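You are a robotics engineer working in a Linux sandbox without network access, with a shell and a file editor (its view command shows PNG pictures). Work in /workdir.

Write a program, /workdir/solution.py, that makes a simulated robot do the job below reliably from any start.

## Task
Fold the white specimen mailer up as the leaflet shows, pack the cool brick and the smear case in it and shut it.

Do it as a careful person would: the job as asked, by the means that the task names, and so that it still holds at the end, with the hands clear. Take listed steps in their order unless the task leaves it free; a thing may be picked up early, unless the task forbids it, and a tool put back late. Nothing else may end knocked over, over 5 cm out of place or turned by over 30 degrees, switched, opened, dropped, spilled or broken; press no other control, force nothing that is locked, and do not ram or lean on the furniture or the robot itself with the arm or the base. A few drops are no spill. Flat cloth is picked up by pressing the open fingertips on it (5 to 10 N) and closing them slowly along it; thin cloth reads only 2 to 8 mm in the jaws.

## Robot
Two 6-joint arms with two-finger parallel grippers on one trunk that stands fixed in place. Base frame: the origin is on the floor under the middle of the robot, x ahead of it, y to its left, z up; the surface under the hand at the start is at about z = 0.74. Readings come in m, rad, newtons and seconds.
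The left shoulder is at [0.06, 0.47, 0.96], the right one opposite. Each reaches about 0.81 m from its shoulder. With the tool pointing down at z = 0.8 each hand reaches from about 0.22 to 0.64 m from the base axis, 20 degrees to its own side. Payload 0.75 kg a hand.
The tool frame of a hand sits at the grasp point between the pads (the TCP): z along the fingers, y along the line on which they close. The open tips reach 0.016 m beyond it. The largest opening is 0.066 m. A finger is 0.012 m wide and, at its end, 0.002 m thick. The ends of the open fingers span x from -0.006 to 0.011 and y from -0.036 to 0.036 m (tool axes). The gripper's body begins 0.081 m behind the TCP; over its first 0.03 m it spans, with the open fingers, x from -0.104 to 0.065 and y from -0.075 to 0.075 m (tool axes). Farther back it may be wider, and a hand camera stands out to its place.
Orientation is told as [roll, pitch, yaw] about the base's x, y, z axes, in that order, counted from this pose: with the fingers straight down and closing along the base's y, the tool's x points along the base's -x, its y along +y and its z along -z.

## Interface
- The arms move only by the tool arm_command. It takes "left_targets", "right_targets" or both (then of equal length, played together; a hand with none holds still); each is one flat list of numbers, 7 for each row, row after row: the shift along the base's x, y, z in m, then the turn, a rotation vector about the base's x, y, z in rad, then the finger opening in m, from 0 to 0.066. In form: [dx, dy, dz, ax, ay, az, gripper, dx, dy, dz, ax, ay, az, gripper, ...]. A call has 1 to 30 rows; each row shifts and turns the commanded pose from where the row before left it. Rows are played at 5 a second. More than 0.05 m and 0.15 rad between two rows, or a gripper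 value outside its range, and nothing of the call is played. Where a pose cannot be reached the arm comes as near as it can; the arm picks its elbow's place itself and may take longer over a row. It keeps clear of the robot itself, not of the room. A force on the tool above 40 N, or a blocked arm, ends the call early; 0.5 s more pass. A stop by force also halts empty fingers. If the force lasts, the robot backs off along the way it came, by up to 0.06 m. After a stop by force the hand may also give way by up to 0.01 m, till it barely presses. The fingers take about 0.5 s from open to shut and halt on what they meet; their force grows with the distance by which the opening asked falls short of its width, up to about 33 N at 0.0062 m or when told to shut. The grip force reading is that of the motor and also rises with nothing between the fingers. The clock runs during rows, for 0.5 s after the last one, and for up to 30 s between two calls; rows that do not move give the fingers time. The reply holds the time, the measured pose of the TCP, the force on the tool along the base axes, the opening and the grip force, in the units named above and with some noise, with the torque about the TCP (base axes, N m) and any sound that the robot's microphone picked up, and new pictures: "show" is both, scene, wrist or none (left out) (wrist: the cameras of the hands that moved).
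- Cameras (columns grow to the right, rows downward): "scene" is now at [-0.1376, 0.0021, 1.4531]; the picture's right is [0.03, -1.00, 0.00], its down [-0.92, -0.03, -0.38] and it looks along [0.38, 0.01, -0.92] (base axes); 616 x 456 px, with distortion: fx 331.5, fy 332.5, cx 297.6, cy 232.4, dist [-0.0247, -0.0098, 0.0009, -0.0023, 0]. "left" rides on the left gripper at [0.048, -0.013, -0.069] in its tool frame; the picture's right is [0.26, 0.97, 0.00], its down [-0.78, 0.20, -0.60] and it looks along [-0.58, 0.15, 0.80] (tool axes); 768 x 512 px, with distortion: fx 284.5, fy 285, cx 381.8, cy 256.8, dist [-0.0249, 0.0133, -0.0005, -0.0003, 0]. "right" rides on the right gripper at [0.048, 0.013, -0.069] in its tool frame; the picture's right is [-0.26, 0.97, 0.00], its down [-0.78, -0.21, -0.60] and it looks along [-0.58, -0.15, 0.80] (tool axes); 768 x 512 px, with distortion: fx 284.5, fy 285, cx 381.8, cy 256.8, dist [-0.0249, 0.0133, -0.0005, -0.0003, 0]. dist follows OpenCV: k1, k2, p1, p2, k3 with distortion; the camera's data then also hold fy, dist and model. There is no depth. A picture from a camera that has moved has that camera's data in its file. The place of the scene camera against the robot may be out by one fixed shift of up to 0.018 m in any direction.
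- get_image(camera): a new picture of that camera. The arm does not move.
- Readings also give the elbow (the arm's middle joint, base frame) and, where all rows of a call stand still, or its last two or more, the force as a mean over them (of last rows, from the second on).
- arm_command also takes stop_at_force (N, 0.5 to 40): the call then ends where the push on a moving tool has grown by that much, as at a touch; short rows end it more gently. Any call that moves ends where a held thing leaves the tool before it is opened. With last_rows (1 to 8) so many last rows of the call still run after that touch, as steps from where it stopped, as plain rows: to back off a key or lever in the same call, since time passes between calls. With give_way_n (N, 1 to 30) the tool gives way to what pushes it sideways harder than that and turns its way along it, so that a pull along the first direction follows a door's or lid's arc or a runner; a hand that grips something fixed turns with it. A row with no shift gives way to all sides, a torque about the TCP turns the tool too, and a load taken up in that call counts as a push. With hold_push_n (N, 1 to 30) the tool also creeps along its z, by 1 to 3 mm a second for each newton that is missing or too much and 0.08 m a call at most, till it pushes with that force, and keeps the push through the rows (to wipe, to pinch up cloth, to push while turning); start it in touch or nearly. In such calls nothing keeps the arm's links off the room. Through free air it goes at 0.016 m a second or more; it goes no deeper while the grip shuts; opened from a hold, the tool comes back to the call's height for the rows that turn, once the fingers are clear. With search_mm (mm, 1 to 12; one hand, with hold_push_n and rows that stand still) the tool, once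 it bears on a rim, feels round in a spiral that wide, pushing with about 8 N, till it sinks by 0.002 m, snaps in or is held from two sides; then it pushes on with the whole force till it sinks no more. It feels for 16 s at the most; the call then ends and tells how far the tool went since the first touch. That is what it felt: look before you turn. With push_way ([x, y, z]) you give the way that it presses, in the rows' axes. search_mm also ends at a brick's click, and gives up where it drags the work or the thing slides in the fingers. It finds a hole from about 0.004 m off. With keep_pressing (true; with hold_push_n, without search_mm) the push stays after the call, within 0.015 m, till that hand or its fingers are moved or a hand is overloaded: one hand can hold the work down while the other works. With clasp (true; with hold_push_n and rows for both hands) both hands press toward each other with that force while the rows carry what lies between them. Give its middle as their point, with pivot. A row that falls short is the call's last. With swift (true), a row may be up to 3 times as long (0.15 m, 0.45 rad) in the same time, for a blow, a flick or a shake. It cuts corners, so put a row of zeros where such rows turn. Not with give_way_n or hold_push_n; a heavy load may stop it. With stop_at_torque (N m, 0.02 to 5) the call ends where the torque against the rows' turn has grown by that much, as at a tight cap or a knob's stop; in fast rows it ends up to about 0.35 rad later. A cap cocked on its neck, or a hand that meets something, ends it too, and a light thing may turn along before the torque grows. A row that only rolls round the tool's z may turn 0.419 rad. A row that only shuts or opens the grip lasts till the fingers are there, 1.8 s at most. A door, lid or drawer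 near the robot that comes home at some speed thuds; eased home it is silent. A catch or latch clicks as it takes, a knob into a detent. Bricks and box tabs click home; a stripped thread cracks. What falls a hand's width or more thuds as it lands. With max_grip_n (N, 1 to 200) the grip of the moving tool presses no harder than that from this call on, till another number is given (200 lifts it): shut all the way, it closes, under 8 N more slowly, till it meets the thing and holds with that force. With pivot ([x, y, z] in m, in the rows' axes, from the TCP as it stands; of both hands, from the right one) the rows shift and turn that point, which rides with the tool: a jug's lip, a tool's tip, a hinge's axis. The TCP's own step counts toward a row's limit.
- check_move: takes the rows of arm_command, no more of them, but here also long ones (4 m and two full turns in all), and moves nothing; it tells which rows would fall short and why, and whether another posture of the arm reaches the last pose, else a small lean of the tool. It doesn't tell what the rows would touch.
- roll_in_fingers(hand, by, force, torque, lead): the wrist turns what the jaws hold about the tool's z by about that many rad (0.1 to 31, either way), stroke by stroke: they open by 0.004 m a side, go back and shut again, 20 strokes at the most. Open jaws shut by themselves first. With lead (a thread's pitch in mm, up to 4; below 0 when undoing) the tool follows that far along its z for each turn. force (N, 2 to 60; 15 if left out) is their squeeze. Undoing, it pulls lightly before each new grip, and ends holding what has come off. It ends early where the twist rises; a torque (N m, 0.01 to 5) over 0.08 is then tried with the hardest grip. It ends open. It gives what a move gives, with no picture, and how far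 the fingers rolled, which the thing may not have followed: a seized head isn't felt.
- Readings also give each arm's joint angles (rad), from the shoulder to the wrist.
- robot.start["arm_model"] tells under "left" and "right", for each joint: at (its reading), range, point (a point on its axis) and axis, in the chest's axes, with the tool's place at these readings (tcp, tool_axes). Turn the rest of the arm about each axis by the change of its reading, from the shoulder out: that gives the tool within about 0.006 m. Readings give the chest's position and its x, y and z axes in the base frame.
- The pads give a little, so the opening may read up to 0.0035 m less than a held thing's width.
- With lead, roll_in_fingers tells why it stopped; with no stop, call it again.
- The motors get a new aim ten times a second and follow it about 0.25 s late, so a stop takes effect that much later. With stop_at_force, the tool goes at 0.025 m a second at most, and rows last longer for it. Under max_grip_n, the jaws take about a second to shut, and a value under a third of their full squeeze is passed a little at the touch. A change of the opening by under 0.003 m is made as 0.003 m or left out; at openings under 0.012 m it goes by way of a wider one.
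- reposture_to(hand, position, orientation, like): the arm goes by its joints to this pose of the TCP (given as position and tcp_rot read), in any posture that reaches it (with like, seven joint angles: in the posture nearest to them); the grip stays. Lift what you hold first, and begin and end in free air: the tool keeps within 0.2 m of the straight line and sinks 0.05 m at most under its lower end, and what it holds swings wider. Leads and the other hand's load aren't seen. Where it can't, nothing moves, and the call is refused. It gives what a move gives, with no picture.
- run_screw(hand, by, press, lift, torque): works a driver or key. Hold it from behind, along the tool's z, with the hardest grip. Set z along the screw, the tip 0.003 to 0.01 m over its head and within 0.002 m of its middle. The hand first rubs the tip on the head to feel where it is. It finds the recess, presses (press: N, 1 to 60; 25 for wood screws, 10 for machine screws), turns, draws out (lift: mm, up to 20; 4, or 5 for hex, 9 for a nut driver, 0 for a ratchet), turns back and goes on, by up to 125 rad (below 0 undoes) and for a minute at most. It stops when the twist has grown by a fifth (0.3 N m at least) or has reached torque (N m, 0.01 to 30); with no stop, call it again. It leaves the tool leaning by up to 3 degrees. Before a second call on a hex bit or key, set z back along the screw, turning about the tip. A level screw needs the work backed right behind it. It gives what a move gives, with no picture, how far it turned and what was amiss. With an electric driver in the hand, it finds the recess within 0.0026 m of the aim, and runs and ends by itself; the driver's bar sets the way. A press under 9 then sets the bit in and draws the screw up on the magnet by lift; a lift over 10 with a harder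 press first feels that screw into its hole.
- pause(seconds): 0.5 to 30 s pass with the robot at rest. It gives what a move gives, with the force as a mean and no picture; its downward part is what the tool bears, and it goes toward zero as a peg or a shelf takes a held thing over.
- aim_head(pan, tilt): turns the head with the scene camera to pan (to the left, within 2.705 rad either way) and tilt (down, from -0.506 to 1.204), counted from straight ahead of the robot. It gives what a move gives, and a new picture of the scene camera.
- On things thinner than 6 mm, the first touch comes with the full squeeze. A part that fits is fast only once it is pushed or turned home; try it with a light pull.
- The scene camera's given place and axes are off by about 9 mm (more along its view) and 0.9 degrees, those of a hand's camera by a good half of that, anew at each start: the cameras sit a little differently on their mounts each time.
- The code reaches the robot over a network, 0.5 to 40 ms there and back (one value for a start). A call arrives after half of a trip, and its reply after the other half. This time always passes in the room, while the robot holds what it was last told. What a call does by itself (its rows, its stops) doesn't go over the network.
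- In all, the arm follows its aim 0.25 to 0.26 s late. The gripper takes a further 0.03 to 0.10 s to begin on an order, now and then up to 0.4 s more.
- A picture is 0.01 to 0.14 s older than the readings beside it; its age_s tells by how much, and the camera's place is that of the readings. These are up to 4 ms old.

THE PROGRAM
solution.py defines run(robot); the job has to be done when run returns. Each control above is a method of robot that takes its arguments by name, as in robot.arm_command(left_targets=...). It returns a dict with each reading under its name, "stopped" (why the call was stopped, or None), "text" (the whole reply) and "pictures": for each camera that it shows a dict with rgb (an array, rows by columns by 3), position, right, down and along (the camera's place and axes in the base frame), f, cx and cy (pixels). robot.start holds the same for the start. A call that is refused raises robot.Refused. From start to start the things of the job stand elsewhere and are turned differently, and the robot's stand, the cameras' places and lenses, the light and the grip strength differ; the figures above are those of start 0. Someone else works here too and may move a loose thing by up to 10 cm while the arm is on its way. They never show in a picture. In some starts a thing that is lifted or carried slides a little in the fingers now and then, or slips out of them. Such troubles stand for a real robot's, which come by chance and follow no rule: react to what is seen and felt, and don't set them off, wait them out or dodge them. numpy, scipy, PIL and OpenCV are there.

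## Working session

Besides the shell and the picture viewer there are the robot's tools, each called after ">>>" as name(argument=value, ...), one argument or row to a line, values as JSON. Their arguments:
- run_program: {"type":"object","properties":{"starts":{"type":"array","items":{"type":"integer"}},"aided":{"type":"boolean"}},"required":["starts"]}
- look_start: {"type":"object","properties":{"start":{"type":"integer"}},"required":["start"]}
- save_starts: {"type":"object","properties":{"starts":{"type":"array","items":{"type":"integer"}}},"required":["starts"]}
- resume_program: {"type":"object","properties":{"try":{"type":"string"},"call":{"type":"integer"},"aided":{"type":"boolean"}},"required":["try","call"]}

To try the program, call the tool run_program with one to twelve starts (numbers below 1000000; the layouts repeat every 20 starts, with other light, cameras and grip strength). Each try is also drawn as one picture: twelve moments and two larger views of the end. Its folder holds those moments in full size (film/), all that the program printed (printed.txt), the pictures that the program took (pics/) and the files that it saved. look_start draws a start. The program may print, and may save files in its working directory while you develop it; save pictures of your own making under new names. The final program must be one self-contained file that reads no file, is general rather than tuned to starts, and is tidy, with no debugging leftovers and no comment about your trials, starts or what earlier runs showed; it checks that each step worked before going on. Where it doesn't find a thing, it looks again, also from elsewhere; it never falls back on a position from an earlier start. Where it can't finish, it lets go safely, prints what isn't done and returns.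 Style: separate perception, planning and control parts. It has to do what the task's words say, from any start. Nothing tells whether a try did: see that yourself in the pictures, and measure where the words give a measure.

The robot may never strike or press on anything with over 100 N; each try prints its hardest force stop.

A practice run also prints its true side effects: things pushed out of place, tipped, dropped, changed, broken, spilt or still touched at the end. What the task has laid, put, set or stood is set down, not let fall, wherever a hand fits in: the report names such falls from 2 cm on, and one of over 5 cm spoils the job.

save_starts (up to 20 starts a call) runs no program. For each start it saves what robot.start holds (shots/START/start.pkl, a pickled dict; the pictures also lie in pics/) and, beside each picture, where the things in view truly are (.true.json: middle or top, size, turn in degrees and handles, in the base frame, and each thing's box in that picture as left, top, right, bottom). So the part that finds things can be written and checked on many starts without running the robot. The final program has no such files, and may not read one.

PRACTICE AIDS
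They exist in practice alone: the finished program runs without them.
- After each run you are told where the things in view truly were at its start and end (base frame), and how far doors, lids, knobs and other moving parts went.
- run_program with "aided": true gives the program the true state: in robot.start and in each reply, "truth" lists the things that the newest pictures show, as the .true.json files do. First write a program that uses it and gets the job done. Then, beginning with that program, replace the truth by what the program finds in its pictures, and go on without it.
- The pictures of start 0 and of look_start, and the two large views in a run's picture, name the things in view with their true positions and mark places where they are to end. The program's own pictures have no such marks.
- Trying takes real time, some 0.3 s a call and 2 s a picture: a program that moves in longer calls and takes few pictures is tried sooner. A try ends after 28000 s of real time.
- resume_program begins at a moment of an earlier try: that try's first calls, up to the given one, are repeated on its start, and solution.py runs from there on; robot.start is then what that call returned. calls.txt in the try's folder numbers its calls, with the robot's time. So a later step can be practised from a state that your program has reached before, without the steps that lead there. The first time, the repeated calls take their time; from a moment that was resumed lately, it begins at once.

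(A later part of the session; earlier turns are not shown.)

```bash
cd /workdir && ls && wc -l src/*.py dev/*.py solution.py && cat solution.py && cat dev/lib.py
```

```text
dev
pics
runs
shots
solution.py
src
src_old1
start0
  291 src/a_geometry.py
  224 src/b_perception.py
  227 src/c_control.py
  237 src/d_plan.py
  123 src/e_job.py
  408 src/f_fold.py
   20 dev/base0.py
   14 dev/cam0.py
   66 dev/clear.py
   76 dev/dry.py
   67 dev/fit0.py
   16 dev/kin0.py
   33 dev/kin1.py
  152 dev/lib.py
   12 dev/sheet.py
    9 solution.py
 1975 total
exec(open('/workdir/dev/lib.py').read())
def run(robot):
    rig=resume(robot,63,331); d=Dev(rig)
    d.see('lid')
    d.watch='right'; d.pinch_wall('left'); d.fold_tuck('right'); d.note('tuck'); d.fold_wing('right'); d.note('wing')
    d.let_go_wall('left'); d.move('left',parked('left')); d.see('lid','tuck','right wing')
    d.watch='left'; d.pinch_wall('right'); d.fold_wing('left'); d.move('left',parked('left')); d.let_go_wall('right'); d.see('lid','tuck','left wing','right wing'); snap(rig,'wings')
    d.snaps=True
    d.shut_lid('left'); d.move('left',parked('left')); d.move('right',parked('right')); d.see('lid','tuck'); snap(rig,'end')
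import glob,pickle,json
for _f in sorted(glob.glob('/workdir/src/[a-y]_*.py')): exec(compile(open(_f).read(),_f,'exec'))
np.set_printoptions(precision=2,suppress=True,linewidth=200)
def mkview(cam,r,pic=None):
    pic=pic or r['pictures'][cam]
    if cam=='scene': return View(cam,pic)
    tool=Pose(r[cam+'_position'],Rotation.from_euler('xyz',r[cam+'_tcp_rot']).as_matrix()@FINGERS_DOWN)
    qm=np.array(r[cam+'_joint angles'])[[0,1,3,4,5,6]]; q=inverse(cam,tool,qm)
    if q is None or abs(q-qm).max()>0.01: q=qm
    return View(cam,pic,q,tool)
NAMES={'front wall':'front','back wall':'back','tuck flap':'tuck','lid':'lid'}
for _s in HANDS:
    for a,b in (('front ear','front ear'),('back ear','back ear'),('lid wing','wing'),('outer wall','outer'),('wall top','top'),('inner wall','inner')): NAMES[f'{_s} {a}']=f'{_s} {b}'
def truth(reply):
    ang={};other={}
    for t in reply.get('truth',[]):
        n=t['name'].replace('white specimen mailer','').strip()
        if 'now' in t: ang[NAMES[n]]=t['now']
        else: other[n or 'box']=t
    return ang,other
def short(n): return ''.join(w[0] for w in n.split()).upper() if ' ' in n else n
LAST={}
def tell(rig,tag=''):
    ang,o=truth(rig.reply); b=o.get('box',{})
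    extra=[l for l in rig.reply['text'].split('\n') if not l.startswith(('time_s','left_','right_','chest','head')) and 'joints allow' not in l]
    print(f"#{rig.robot.n} {tag}",' '.join(f'{short(k)}={v:.1f}' for k,v in sorted(ang.items()) if abs(v-LAST.get(k,0))>0.7),f'n{len(ang)}',[round(x*1000) for x in b.get('centre',[])],b.get('yaw'),b.get('tilt') or ''); LAST.update({k:v for k,v in ang.items() if abs(v-LAST.get(k,0))>0.7})
class Counter:
    def __init__(s,r,n=0): s._r=r; s.n=n; s.start=r.start; s.Refused=r.Refused
    def __getattr__(s,k):
        f=getattr(s._r,k)
        def g(**kw):
            s.n+=1; r=f(**kw)
            ex=[l for l in r.get('text','').split('\n') if l.strip() and not l.startswith(('time_s','left_','right_','chest','head')) and 'joints allow' not in l and 'picture' not in l and l!='taken']
            if ex: print(f'  <{s.n} {k}>',*[l.replace('; the commanded pose is now the measured one','')[:150] for l in ex])
            return r
        return g
def save(rig,name,**kw):
    r=rig.robot; rig.robot=None; rep=rig.reply; rig.reply=None
    d=dict(arms={h:dict(vars(a),aim=(a.aim.p,a.aim.R),reading=None) for h,a in rig.arms.items()},cal=rig.calibration.values,n=r.n,kw={k:(('Pose',v.p,v.R) if isinstance(v,Pose) else v) for k,v in kw.items()})
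    pickle.dump(d,open(name+'.pkl','wb')); rig.robot=r; rig.reply=rep; print('saved',name,'at call',r.n)
def load(robot,path):
    d=pickle.load(open(path,'rb')); rig=Rig(Counter(robot,d['n'])); rig.calibration.values=d['cal']
    for h,a in rig.arms.items():
        v=d['arms'][h]; a.aim=Pose(*v['aim']); a.grip=v['grip']; a.sense=v['sense']
    return rig,{k:(Pose(*v[1:]) if isinstance(v,tuple) and v[0]=='Pose' else v) for k,v in d['kw'].items()}
def tip(rig,h,box,c=TIP): return (box.inverse()@rig.tool(h)@c)*1000
def M(*a): return np.array(a,float)*MM
def snap(rig,name,cams=('scene',)):
    ims=[]
    for c in cams:
        v=rig.look(c); im=v.raw[...,::-1]
        if c=='scene': im=cv2.resize(im[60:330,130:490],None,fx=512/270,fy=512/270,interpolation=cv2.INTER_CUBIC)
        else: im=im[::-1,::-1]
        ims.append(im)
    cv2.imwrite(f'v_{rig.robot.n:03d}_{name}.jpg',np.hstack(ims))
import copy
SNAP={}; NOTES={}
def _plain(v):
    if isinstance(v,Pose): return ('Pose',v.p.copy(),v.R.copy())
    if isinstance(v,dict): return {k:_plain(x) for k,x in v.items()}
    return copy.deepcopy(v)
def _rich(v):
    if isinstance(v,tuple) and len(v)==3 and isinstance(v[0],str) and v[0]=='Pose': return Pose(*v[1:])
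    if isinstance(v,dict): return {k:_rich(x) for k,x in v.items()}
    return v
def _snap(rig):
    if not hasattr(rig.robot,'n'): return
    SNAP[rig.robot.n]=_plain(dict(arms={h:dict(aim=a.aim,grip=a.grip,sense=a.sense,goal=a.goal,turning_point=a.turning_point,push=a.push) for h,a in rig.arms.items()},cal=rig.calibration.values,notes={k:(v() if callable(v) else v) for k,v in NOTES.items()}))
def _wrap(name):
    f=getattr(Rig,name)
    def g(self,*a,**k):
        _snap(self)
        try: return f(self,*a,**k)
        finally: _snap(self)
    setattr(Rig,name,g)
for _n in ('play','grip','look'): _wrap(_n)
import atexit; atexit.register(lambda: SNAP and pickle.dump(SNAP,open('states.pkl','wb')))
def resume(robot,run,call):
    S=pickle.load(open(glob.glob(f'/workdir/runs/{run:03d}_*/states.pkl')[0],'rb')); SNAP.update({k:v for k,v in S.items() if k<=call})
    d=_rich(S[max(k for k in S if k<=call)]); rig=Rig(Counter(robot,call)); rig.calibration.values=d['cal']
    for h,a in rig.arms.items(): vars(a).update(d['arms'][h])
    NOTES.update(d['notes']); return rig
def true_box(rig):
    """Box pose from truth (yaw from panel centres where there are some)."""
    ang,o=truth(rig.reply); b=o['box']; c=np.array(b['centre']); yaw=np.radians(b['yaw']+90)
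    return table_pose(c[0],c[1],yaw)
def ang(rig): return truth(rig.reply)[0]
def D(**k): return {n.replace('_',' '):v for n,v in k.items()}
def press(rig,h,pose,force,grip=None):
    g=None if grip is None else {h:grip}
    rig.follow({h:[pose.shifted((0,0,0.02))]},g,step=0.02,free=True)
    rig.follow({h:[pose.shifted((0,0,0.005))]},step=0.004,free=True)
    rig.follow({h:[pose]},step=0.002,pushes={h:(0,0,-1)})
    at=Pose((*pose.p[:2],rig.tool(h).p[2]),pose.R)
    rig.follow({h:[pose]*2},pushes={h:[(0,0,-force/2),(0,0,-force)]})
    return at
def tipdown(pt,R,w=0): 
    c=lowest_corner(R,w); P=placed(pt,R,TIP); return P.shifted((0,0,pt[2]-(P@c)[2]))
def look_truth(rig): rig.look('scene')
LOG=[]
_send=Rig.send
def _logged(self,rows,options):
    ok=_send(self,rows,options)
    r=self.reply
    LOG.append(dict(n=getattr(self.robot,'n',0),moved=list(rows),opt=options,ok=ok,t=r['time_s'],**{h:dict(aim=(a.aim.p,a.aim.R),q=a.joints.copy(),F=np.array(r.get(h+'_mean force',r[h+'_contact_force'])),T=np.array(r[h+'_torque']),sense=a.sense.copy()) for h,a in self.arms.items()}))
    return ok
Rig.send=_logged
atexit.register(lambda: LOG and pickle.dump(LOG,open('log.pkl','wb')))
def TB(rig,look=True):
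    """true box pose, refined from panel pivots"""
    if look: rig.look('scene')
    a,o=truth(rig.reply); b=o['box']; yaw=np.radians(b['yaw']+90); src=[(0,0)]; dst=[b['centre'][:2]]
    for t in rig.reply['truth']:
        n=NAMES.get(t['name'].replace('white specimen mailer','').strip())
        if n and PANELS[n].parent=='base': src.append(PANELS[n].pivot[:2]); dst.append(t['pivot'][:2])
    src=np.array(src,float); dst=np.array(dst)
    f=lambda x: np.r_[((src@rot_z(x[2])[:2,:2].T+x[:2]-dst)/0.0003).ravel(),(x[2]-yaw)/0.005]
    x=least_squares(f,[*b['centre'][:2],yaw]).x
    return table_pose(x[0]+0.0015,x[1],x[2],0.7404)
exec(open('/workdir/dev/clear.py').read())

def _base():
    return globals().get('Job',Workbench)
class Dev(_base()):
    """truth-fed job with shorthand; lengths mm, angles deg"""
    def __init__(s,rig):
        super().__init__(rig)
        s.mailer=Mailer(NOTES.get('B'),NOTES.get('A')); NOTES['B']=lambda:s.mailer.pose; NOTES['A']=lambda:s.mailer.angles
        for it in s.items: it.pose=NOTES.get(it.name); NOTES[it.name]=lambda it=it:it.pose
        s.keep=NOTES.get('keep',{}); NOTES['keep']=lambda:s.keep
    B=property(lambda s:s.mailer.pose)
    def measure(s,*creases,cams=()):
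        s.mailer.pose=TB(s.rig); s.mailer.angles.update(ang(s.rig))
        for c in cams: s.rig.look(c); s.mailer.angles.update(ang(s.rig))
        print('box',(s.B.p[:2]*1000).round(1),round(np.degrees(yaw_of(s.B)),1),*[f'{short(c)}={s.mailer.angles[c]:.0f}' for c in creases]); return s.B
    see=measure
    def find(s,item,cam='scene'):
        s.rig.look(cam); t=truth(s.rig.reply)[1][item.name]; y=np.radians(t['yaw']); y=y if item.pose is None else y+np.pi*np.round((yaw_of(item.pose)-y)/np.pi); item.pose=table_pose(*t['centre'][:2],y,t['foot_top_z'][0])
    def st(s,t,h=None,c=TIP): tell(s.rig,f"{t} "+(f"{tip(s.rig,h,s.B,c).round(1)} F{s.rig.arms[h].force.round(0)} w{s.rig.arms[h].width*1000:.1f}" if h else ''))
def pad_on(panel,point,edge,R,w,outward):
    c=lowest_corner(R,w,outward); s=np.sign(c[1]); T=placed(panel@point,R,c)
    over=s*(T.inverse()@(panel@edge))[1]-w/2
    return T.shifted(max(over,0)*s*R[:,1])
def leaning(lu,lv,yaw): return rot_y(np.radians(lu))@attitude(0,lv,yaw)
def _note(s,*a):
    h=getattr(s,'watch','right'); why=s.rig.reply.get('stopped') or ''; snd=[l for l in s.rig.reply['text'].split('\n') if 'sound' in l.lower() or 'heard' in l.lower()]
    cams=getattr(s,'cams',('scene',)); name=str(a[0]).replace(' ','')[:12]
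    if getattr(s,'snaps',False): snap(s.rig,name,cams)
    else:
        for c in cams: s.rig.look(c)
    s.st(' '.join(map(str,a)),h)
Dev.note=_note
```

```bash
cd /workdir && cat src/a_geometry.py src/c_control.py
```

```text
"""Folds the specimen mailer, packs the cool brick and the smear case, and shuts the lid."""
import re
from functools import lru_cache

import cv2
import numpy as np
from scipy.optimize import least_squares
from scipy.spatial import ConvexHull
from scipy.spatial.transform import Rotation

# ======================================================================================
# Geometry: frames, the arms, the hands and the mailer
# ======================================================================================

MM = 0.001
HANDS = ("left", "right")
SIDE = {"left": 1, "right": -1}
OTHER = {"left": "right", "right": "left"}
TABLE_Z = 0.74
OPEN = 0.066
TIP = np.array([3.5 * MM, 0, 16.5 * MM])
TIP_EDGES, TIP_THICKNESS = (-2 * MM, 9 * MM), 1.5 * MM


class Unfinished(Exception):
    """A step of the job could not be done."""


def mm(*values):
    return np.array(values, float) * MM


def rot_x(a):
    c, s = np.cos(a), np.sin(a)
    return np.array([[1.0, 0, 0], [0, c, -s], [0, s, c]])


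def rot_y(a):
    c, s = np.cos(a), np.sin(a)
    return np.array([[c, 0, s], [0, 1.0, 0], [-s, 0, c]])


def rot_z(a):
    c, s = np.cos(a), np.sin(a)
    return np.array([[c, -s, 0], [s, c, 0], [0, 0, 1.0]])


def rot_vec(v):
    return cv2.Rodrigues(np.asarray(v, float))[0]


def vec_rot(matrix):
    return Rotation.from_matrix(matrix).as_rotvec()


def unit(v):
    v = np.asarray(v, float)
    return v / np.linalg.norm(v)


def wrap(angle):
    return (angle + np.pi) % (2 * np.pi) - np.pi


class Pose:
    """A rigid placement: rotation matrix R and position p."""

    def __init__(self, p=(0, 0, 0), R=None):
        self.p = np.array(p, float)
        self.R = np.eye(3) if R is None else np.array(R, float)

    def __matmul__(self, other):
        if isinstance(other, Pose):
            return Pose(self.p + self.R @ other.p, self.R @ other.R)
        return np.asarray(other, float) @ self.R.T + self.p

    def inverse(self):
        return Pose(-self.R.T @ self.p, self.R.T)

    def shifted(self, by):
        return Pose(self.p + by, self.R)

    def toward(self, other, share):
        turn = vec_rot(other.R @ self.R.T)
        return Pose(self.p + share * (other.p - self.p), rot_vec(share * turn) @ self.R)

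    def gap(self, other):
        """Distance and angle to another pose."""
        return np.linalg.norm(other.p - self.p), np.linalg.norm(vec_rot(other.R @ self.R.T))


def nudge(six):
    """The small pose change given by a rotation vector and a shift."""
    return Pose(six[3:6], rot_vec(six[:3]))


def table_pose(x, y, yaw, z=TABLE_Z):
    return Pose((x, y, z), rot_z(yaw))


def yaw_of(pose):
    return np.arctan2(pose.R[1, 0], pose.R[0, 0])


# ---- the arms ----

FINGERS_DOWN = np.diag([-1.0, 1.0, -1.0])
UPPER_ARM, FOREARM, WRIST_TO_TCP = np.array([0.05955, 0, 0.3]), 0.3, 0.2
JOINT_RANGE = np.array([[-3.054, 3.054], [-1.815, 1.221], [0.035, 3.106],
                        [-3.054, 3.054], [-1.832, 2.199], [-3.054, 3.054]])


def shoulder(hand):
    return np.array([0.06, 0.47 * SIDE[hand], 0.96])


def arm_chain(hand, q):
    """Tool pose, and a point on each joint's axis with that axis, at joint angles q."""
    s = -SIDE[hand]
    waist = rot_z(s * q[0])
    upper = waist @ rot_y(q[1])
    fore = upper @ rot_y(q[2])
    rolled = fore @ rot_z(s * q[3])
    tool = rolled @ rot_y(q[4]) @ rot_z(s * q[5])
    root = shoulder(hand)
    elbow = root + upper @ UPPER_ARM
    wrist = elbow + FOREARM * fore[:, 2]
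    points = np.array([root, root, elbow, wrist, wrist, wrist])
    axes = np.array([(0, 0, s), waist[:, 1], waist[:, 1], s * fore[:, 2], rolled[:, 1], s * tool[:, 2]])
    return Pose(wrist + WRIST_TO_TCP * tool[:, 2], tool), points, axes


def forward(hand, q):
    return arm_chain(hand, q)[0]


def inverse(hand, pose, like=None):
    """Elbow-up joint angles for a tool pose, with the wrist posture nearest to `like`; None if too far."""
    s = -SIDE[hand]
    wrist = pose.p - WRIST_TO_TCP * pose.R[:, 2] - shoulder(hand)
    upper, bend = np.linalg.norm(UPPER_ARM), np.arctan2(UPPER_ARM[0], UPPER_ARM[2])
    cosine = (wrist @ wrist - upper ** 2 - FOREARM ** 2) / (2 * upper * FOREARM)
    if abs(cosine) > 1:
        return None
    heading, elbow = np.arctan2(wrist[1], wrist[0]), np.arccos(cosine)
    lift = (np.arctan2(np.hypot(wrist[0], wrist[1]), wrist[2]) - bend
            - np.arctan2(FOREARM * np.sin(elbow), upper + FOREARM * cosine))
    rest = (rot_z(heading) @ rot_y(lift + elbow + bend)).T @ pose.R
    roll, pitch = np.arctan2(rest[1, 2], rest[0, 2]), np.arccos(np.clip(rest[2, 2], -1, 1))
    spin = np.arctan2(rest[2, 1], -rest[2, 0])
    plain = np.array([s * heading, lift, elbow + bend, s * roll, pitch, s * spin])
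    if like is None:
        return plain
    flipped = np.r_[plain[:3], wrap(plain[3] + np.pi), -pitch, wrap(plain[5] + np.pi)]
    return min(plain, flipped, key=lambda q: np.abs(q - like).sum())


def joint_margin(q):
    return min((q - JOINT_RANGE[:, 0]).min(), (JOINT_RANGE[:, 1] - q).min())


def weight_torques(hand, q):
    """Rough torque of the arm's own weight about each joint."""
    tool, points, axes = arm_chain(hand, q)
    lumps = ((0.8, (points[1] + points[2]) / 2, 1), (0.9, (points[2] + points[4]) / 2, 2),
             (0.9, (points[4] + tool.p) / 2, 5))
    torques = np.zeros(6)
    for mass, centre, last in lumps:
        arm = centre - points[:last + 1]
        torques[:last + 1] += 9.8 * mass * (arm[:, 0] * axes[:last + 1, 1] - arm[:, 1] * axes[:last + 1, 0])
    return torques


def jacobian(hand, q, point=(0, 0, 0)):
    """Speed of a point of the tool (three rows) and turn of the tool (three rows) for each joint."""
    tool, points, axes = arm_chain(hand, q)
    return np.vstack([np.cross(axes, tool @ point - points).T, axes.T])


# ---- the mailer: u runs from the front wall to the lid, v to the left, w up ----

CARD = 2.8 * MM
BASE_U, BASE_V = 56.5 * MM, 98.2 * MM
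EAR_V, TOP_V, INNER_V, INNER_END = 94.8 * MM, 156.4 * MM, 163.1 * MM, 220.4 * MM
LID_U, TUCK_U, TUCK_END, WING_V = 114.4 * MM, 224.4 * MM, 276.9 * MM, 87.2 * MM


class Panel:
    """One flat piece of the blank: its outline (mm), and the crease that joins it to its parent."""

    def __init__(self, parent, pivot, axis, outline):
        self.parent = parent
        self.pivot = np.array([pivot[0], pivot[1], CARD / 2])
        self.axis = np.array([axis[0], axis[1], 0.0])
        points = np.array(outline, float) * MM
        ahead = np.roll(points, -1, 0)
        anticlockwise = (points[:, 0] * ahead[:, 1] - points[:, 1] * ahead[:, 0]).sum() > 0
        self.outline = points if anticlockwise else points[::-1]


def blank_panels():
    def both_sides(half):
        return half + [(u, -v) for u, v in half[::-1]]

    def both_ends(half):
        return half + [(-u, v) for u, v in half[::-1]]

    ear = [(59.5, 94.8), (59.5, 144.3), (63.5, 148.2), (96.7, 148.2), (110.8, 123.1), (112.6, 94.8)]
    wing = [(117.2, 87.2), (118.8, 96), (122.6, 104), (129, 112), (137.8, 120), (149.6, 128.4),
            (163.7, 136.6), (200.9, 136.6), (218.4, 87.2)]
    panels = {
        "base": Panel(None, (0, 0), (1, 0), both_sides([(-56.5, 98.2), (56.5, 98.2)])),
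        "front": Panel("base", (-BASE_U, 0), (0, 1), both_sides(
            [(-104.2, 3), (-107.5, 8.3), (-114.7, 11), (-114.7, 96.3), (-56.5, 96.3)])),
        "back": Panel("base", (BASE_U, 0), (0, -1), both_sides([(56.5, 96.3), (114.4, 96.3)])),
        "lid": Panel("back", (LID_U, 0), (0, -1), both_sides([(114.4, 88.3), (224.4, 88.3)])),
        "tuck": Panel("lid", (TUCK_U, 0), (0, -1), both_sides(
            [(224.4, 82.7), (255, 82.7), (263.5, 81), (270.5, 76.3), (275.2, 69.3), (276.9, 61)])),
    }
    for side, s in SIDE.items():
        def add(name, parent, v, outline):
            panels[f"{side} {name}"] = Panel(parent, (0, s * v), (s, 0), [(a, s * b) for a, b in outline])

        add("front ear", "front", EAR_V, [(-u, v) for u, v in ear])
        add("back ear", "back", EAR_V, ear)
        add("wing", "lid", WING_V, wing)
        add("outer", "base", BASE_V, both_ends([(58, 98.2), (58, 156.4)]))
        add("top", f"{side} outer", TOP_V, both_ends([(54, 156.4), (54, 163.1)]))
        add("inner", f"{side} top", INNER_V, both_ends([(54, 163.1), (50.8, 220.4)]))
    return panels


PANELS = blank_panels()
CREASES = [name for name in PANELS if name != "base"]


def panel_poses(angles):
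    """Where each panel is in the mailer's frame, for crease angles in degrees (flat where not given)."""
    poses = {"base": Pose()}
    for name in CREASES:
        panel = PANELS[name]
        turn = rot_vec(panel.axis * np.radians(angles.get(name, 0.0)))
        poses[name] = poses[panel.parent] @ Pose(panel.pivot - turn @ panel.pivot, turn)
    return poses


def inside_polygon(outline, points):
    a, b = outline[None], np.roll(outline, -1, 0)[None]
    x, y = points[:, :1], points[:, 1:2]
    straddles = (a[..., 1] > y) != (b[..., 1] > y)
    crossing = a[..., 0] + (y - a[..., 1]) * (b[..., 0] - a[..., 0]) / (b[..., 1] - a[..., 1] + 1e-12)
    return (straddles & (x < crossing)).sum(1) % 2 == 1


@lru_cache(None)
def panel_points(name):
    """Points spread over a panel and along its outline, halfway through the card."""
    outline = PANELS[name].outline
    low, high = outline.min(0) + 5 * MM, outline.max(0)
    grid = np.mgrid[low[0]:high[0]:12 * MM, low[1]:high[1]:12 * MM].reshape(2, -1).T
    rim = [np.linspace(a, b, int(np.linalg.norm(b - a) / (6 * MM)) + 2)[1:]
           for a, b in zip(outline, np.roll(outline, -1, 0))]
    points = np.vstack([grid[inside_polygon(outline, grid)], *rim])
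    return np.c_[points, np.full(len(points), CARD / 2)]


class Mailer:
    """The mailer's pose on the table and the angles of its creases."""

    def __init__(self, pose, angles=None):
        self.pose = pose
        self.angles = {**dict.fromkeys(CREASES, 0.0), **(angles or {})}

    def bent(self, angles):
        return Mailer(self.pose, {**self.angles, **angles})

    def panels(self):
        return {name: self.pose @ pose for name, pose in panel_poses(self.angles).items()}

    def points(self):
        return np.vstack([pose @ panel_points(name) for name, pose in self.panels().items()])


class Item:
    """A flat block to be packed; the x axis of its pose runs along its length."""

    def __init__(self, name, size):
        self.name, self.size, self.pose = name, size, None

    def points(self):
        return self.pose @ (np.mgrid[-0.5:0.5:9j, -0.5:0.5:5j, 1:1:1j].reshape(3, -1).T * self.size)


# ======================================================================================
# Control
# ======================================================================================

MOVING_JOINTS = [0, 1, 3, 4, 5, 6]


class Arm:
    """One soft arm: where it is, what it was last told, and how far its joints trail their command."""

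    SAG = np.array([0, 2.6, 2.0, 0, 3.0, 0]) * 1e-3            # rad for each N m of weight
    DRAG = np.array([2.5, 3.2, 4.0, 2.6, 3.6, 3.2]) * 1e-3     # rad, against the joint's motion
    STIFFNESS = np.array([60.0, 260, 210, 30, 60, 10])         # N m for each rad
    GIVE = 0.2                                                 # share of the strain that the joints really move
    DRAG_BY_LOAD = np.array([0, 1.4, 1.05, 0, 0, 0]) * 1e-3

    def __init__(self, hand, reply):
        self.hand = hand
        self.read(reply)
        self.aim = self.reading
        self.grip = OPEN
        self.sense = np.zeros(6)
        self.restart()

    def read(self, reply):
        def value(name):
            return np.array(reply[f"{self.hand}_{name}"], float)

        self.reading = Pose(value("position"), Rotation.from_euler("xyz", value("tcp_rot")).as_matrix() @ FINGERS_DOWN)
        coarse = value("joint angles")[MOVING_JOINTS]
        off = forward(self.hand, coarse)
        error = np.r_[(self.reading.p - off.p) / 0.1e-3, vec_rot(self.reading.R @ off.R.T) / 0.5e-3]
        slopes = jacobian(self.hand, coarse) / np.array([0.1e-3] * 3 + [0.5e-3] * 3)[:, None]
        self.joints = coarse + np.linalg.solve(slopes.T @ slopes + np.eye(6) / 1.5e-3 ** 2, slopes.T @ error)
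        self.width, self.force = float(value("width")), value("contact_force")

    def lead(self, q, sense):
        """How far the command must be ahead of joint angles q that are moving in that sense."""
        load = weight_torques(self.hand, q)
        return -self.SAG * load + (self.DRAG + self.DRAG_BY_LOAD * np.abs(load)) * sense

    def commands(self, joint_path, pushes):
        """The aims that make the joints follow the path while the fingertips push with the given forces."""
        aims = []
        self.travel = np.zeros(6)
        for q, push in zip(joint_path, pushes):
            strain = jacobian(self.hand, q, TIP)[:3].T @ push / self.STIFFNESS
            moved = q + self.GIVE * strain - self.turning_point
            going = (np.abs(moved) > 1.2e-3) | (moved * self.sense > 0)
            sense = np.where(going, np.sign(moved), self.sense)
            self.travel = np.where(sense == self.sense, self.travel, 0) + np.abs(moved) * going
            self.turning_point, self.sense = self.turning_point + moved * going, sense
            aims.append(forward(self.hand, q + self.lead(q, self.sense) + strain))
            self.goal, self.push = q, np.array(push, float)
        return aims

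    def restart(self):
        """Plans the next move from where the arm is, not from where it was sent."""
        self.goal, self.turning_point, self.push = self.joints, self.joints, np.zeros(3)

    def halt(self):
        """After a stop the command is the pose then measured, under which the arm has since sagged."""
        load = weight_torques(self.hand, self.joints)
        sagged = np.maximum(self.SAG * np.abs(load) - 0.5 * (self.DRAG + self.DRAG_BY_LOAD * np.abs(load)), 0)
        self.aim = forward(self.hand, self.joints - np.sign(load) * sagged)

    def learn(self):
        """After a move through free air, corrects the record of the command by where the arm came to rest."""
        told = inverse(self.hand, self.aim, self.joints)
        implied = self.joints + self.lead(self.joints, self.sense)
        if told is None or abs(self.joints[4]) < 0.15:
            self.aim = self.aim.toward(forward(self.hand, implied), 0.5)
        else:
            missed = implied - told
            trust = np.where((self.travel > 6e-3) | (np.abs(missed) > 0.012), 0.85, 0.4)
            self.aim = forward(self.hand, told + trust * missed)
        self.restart()


class Rig:
    """The robot's two arms and its cameras, in true coordinates."""

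    def __init__(self, robot):
        self.robot = robot
        self.reply = robot.start
        self.calibration = Calibration()
        self.arms = {hand: Arm(hand, robot.start) for hand in HANDS}
        self.sounds = []

    def take(self, reply):
        self.reply = reply
        for heard in re.findall(r"heard: (.*)", reply["text"]):
            self.sounds += heard.split(", ")
        for arm in self.arms.values():
            arm.read(reply)

    def joints(self, hand):
        return self.arms[hand].joints + self.calibration.offsets(hand)

    def tool(self, hand):
        return forward(hand, self.joints(hand))

    def goal(self, hand):
        return forward(hand, self.arms[hand].goal + self.calibration.offsets(hand))

    def look(self, camera):
        picture = self.robot.get_image(camera=camera)["pictures"][camera]
        arm = self.arms.get(camera)
        view = View(camera, picture, arm.joints, arm.reading) if arm else View(camera, picture)
        view.pose = self.calibration.camera_pose(view)
        return view

    def solve_path(self, hand, poses):
        path, q = [], self.joints(hand)
        for pose in poses:
            q = inverse(hand, pose, q)
            if q is None or joint_margin(q - self.calibration.offsets(hand)) < 0.02:
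                raise Unfinished(f"the {hand} hand cannot reach {np.round(pose.p, 3)}")
            path.append(q)
        return path

    def play(self, joint_paths, grips=None, free=True, pushes=None, **options):
        """Plays paths of true joint angles, one entry a row; `grips` holds an opening or one for each row."""
        count = max(len(path) for path in joint_paths.values())
        rows = {}
        for hand, path in joint_paths.items():
            arm = self.arms[hand]
            path = [q - self.calibration.offsets(hand) for q in path]
            grip = np.atleast_1d((grips or {}).get(hand, arm.grip))
            aims = arm.commands(path, np.broadcast_to((pushes or {}).get(hand, np.zeros(3)), (len(path), 3)))
            rows[hand] = [(aims[min(k, len(aims) - 1)], grip[min(k, len(grip) - 1)]) for k in range(count)]
        if not self.run_rows(rows, options):
            return False
        if free is not False:
            for hand in (joint_paths if free is True else free):
                self.arms[hand].learn()
        return True

    def run_rows(self, rows, options):
        """Sends rows of (aim, opening). Card that slips between the jaws stops a call; the rest is then sent again."""
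        slips = 0
        while len(next(iter(rows.values()))):
            rows = self.within_limits(rows)
            resting = {hand: (arm.aim, arm.grip) for hand, arm in self.arms.items() if hand not in rows}
            played = 30
            if not self.send({hand: part[:30] for hand, part in rows.items()}, options):
                slip = re.search(r"row (\d+).*held thing left", self.reply["stopped"] or "")
                if slip is None or slips > 12:
                    for arm in self.arms.values():
                        arm.restart()
                    return False
                played, slips = int(slip.group(1)) - 1, slips + 1
                count = len(next(iter(rows.values())))
                rows = {**rows, **{hand: [row] * count for hand, row in resting.items()}}
            rows = {hand: part[played:] for hand, part in rows.items()}
        return True

    def within_limits(self, rows):
        """Splits rows that are too long for the robot."""
        split = {hand: [] for hand in rows}
        before = {hand: self.arms[hand].aim for hand in rows}
        for step in zip(*rows.values()):
            step = dict(zip(rows, step))
            parts = max(int(np.max(np.divide(before[hand].gap(aim), (0.048, 0.145)))) + 1
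                        for hand, (aim, _) in step.items())
            for hand, (aim, grip) in step.items():
                split[hand] += [(before[hand].toward(aim, (k + 1) / parts), grip) for k in range(parts)]
                before[hand] = aim
        return split

    def send(self, rows, options):
        targets = {}
        for hand, part in rows.items():
            arm, flat = self.arms[hand], []
            for aim, grip in part:
                arm.grip = float(np.clip(grip, 0, OPEN))
                flat += [*(aim.p - arm.aim.p), *vec_rot(aim.R @ arm.aim.R.T), arm.grip]
                arm.aim = aim
            targets[f"{hand}_targets"] = [float(x) for x in flat]
        self.take(self.robot.arm_command(show="none", **targets, **options))
        short = [hand for hand in rows if f"{hand} hand out of reach" in self.reply["text"]]
        for hand in HANDS if self.reply["stopped"] else short:
            self.arms[hand].halt()
        return not self.reply["stopped"] and not short

    def follow(self, paths, grips=None, step=4 * MM, free=False, pushes=None, **options):
        """Leads the hands in straight lines through their lists of poses, in step with each other.

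        `grips` and `pushes` hold one value for a hand, or one for each of its poses.
        """
        count = max(len(path) for path in paths.values())

        def padded(values):
            return list(values) + [values[-1]] * (count - len(values))

        knots = {hand: [(self.goal(hand), self.arms[hand].grip, self.arms[hand].push)] + list(zip(
            padded(path), padded(np.atleast_1d((grips or {}).get(hand, self.arms[hand].grip))),
            padded(np.reshape((pushes or {}).get(hand, np.zeros(3)), (-1, 3))))) for hand, path in paths.items()}
        dense = {hand: [] for hand in paths}
        for k in range(count):
            parts = max(int(np.max(np.divide(own[k][0].gap(own[k + 1][0]), (step, min(0.13, 9 * step))))) + 1
                        for own in knots.values())
            for hand, own in knots.items():
                (pose, grip, push), (next_pose, next_grip, next_push) = own[k:k + 2]
                dense[hand] += [(pose.toward(next_pose, s), grip + s * (next_grip - grip), push + s * (next_push - push))
                                for s in np.arange(1, parts + 1) / parts]
        return self.play({hand: self.solve_path(hand, [row[0] for row in rows]) for hand, rows in dense.items()},
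                         {hand: [row[1] for row in rows] for hand, rows in dense.items()}, free,
                         {hand: [row[2] for row in rows] for hand, rows in dense.items()}, **options)

    def swing(self, hand, joint_path, opening):
        """Swings a hand through free air along a path of joint angles, easing into its end."""
        tail = [joint_path[-2] + share * (joint_path[-1] - joint_path[-2]) for share in (0.7, 1.0)]
        return self.play({hand: joint_path[1:-1] + tail}, {hand: opening})

    def settle(self, goals, tolerance=1.2 * MM, tries=3):
        """Creeps the last millimetres to the goals in free air."""
        for _ in range(tries):
            off = {hand: goal for hand, goal in goals.items() if self.tool(hand).gap(goal)[0] > tolerance}
            if not off:
                break
            self.follow({hand: [goal] for hand, goal in off.items()}, step=2 * MM, free=True)

    def grip(self, openings, rows=3, **options):
        return self.run_rows({hand: [(self.arms[hand].aim, width)] * rows for hand, width in openings.items()}, options)
```

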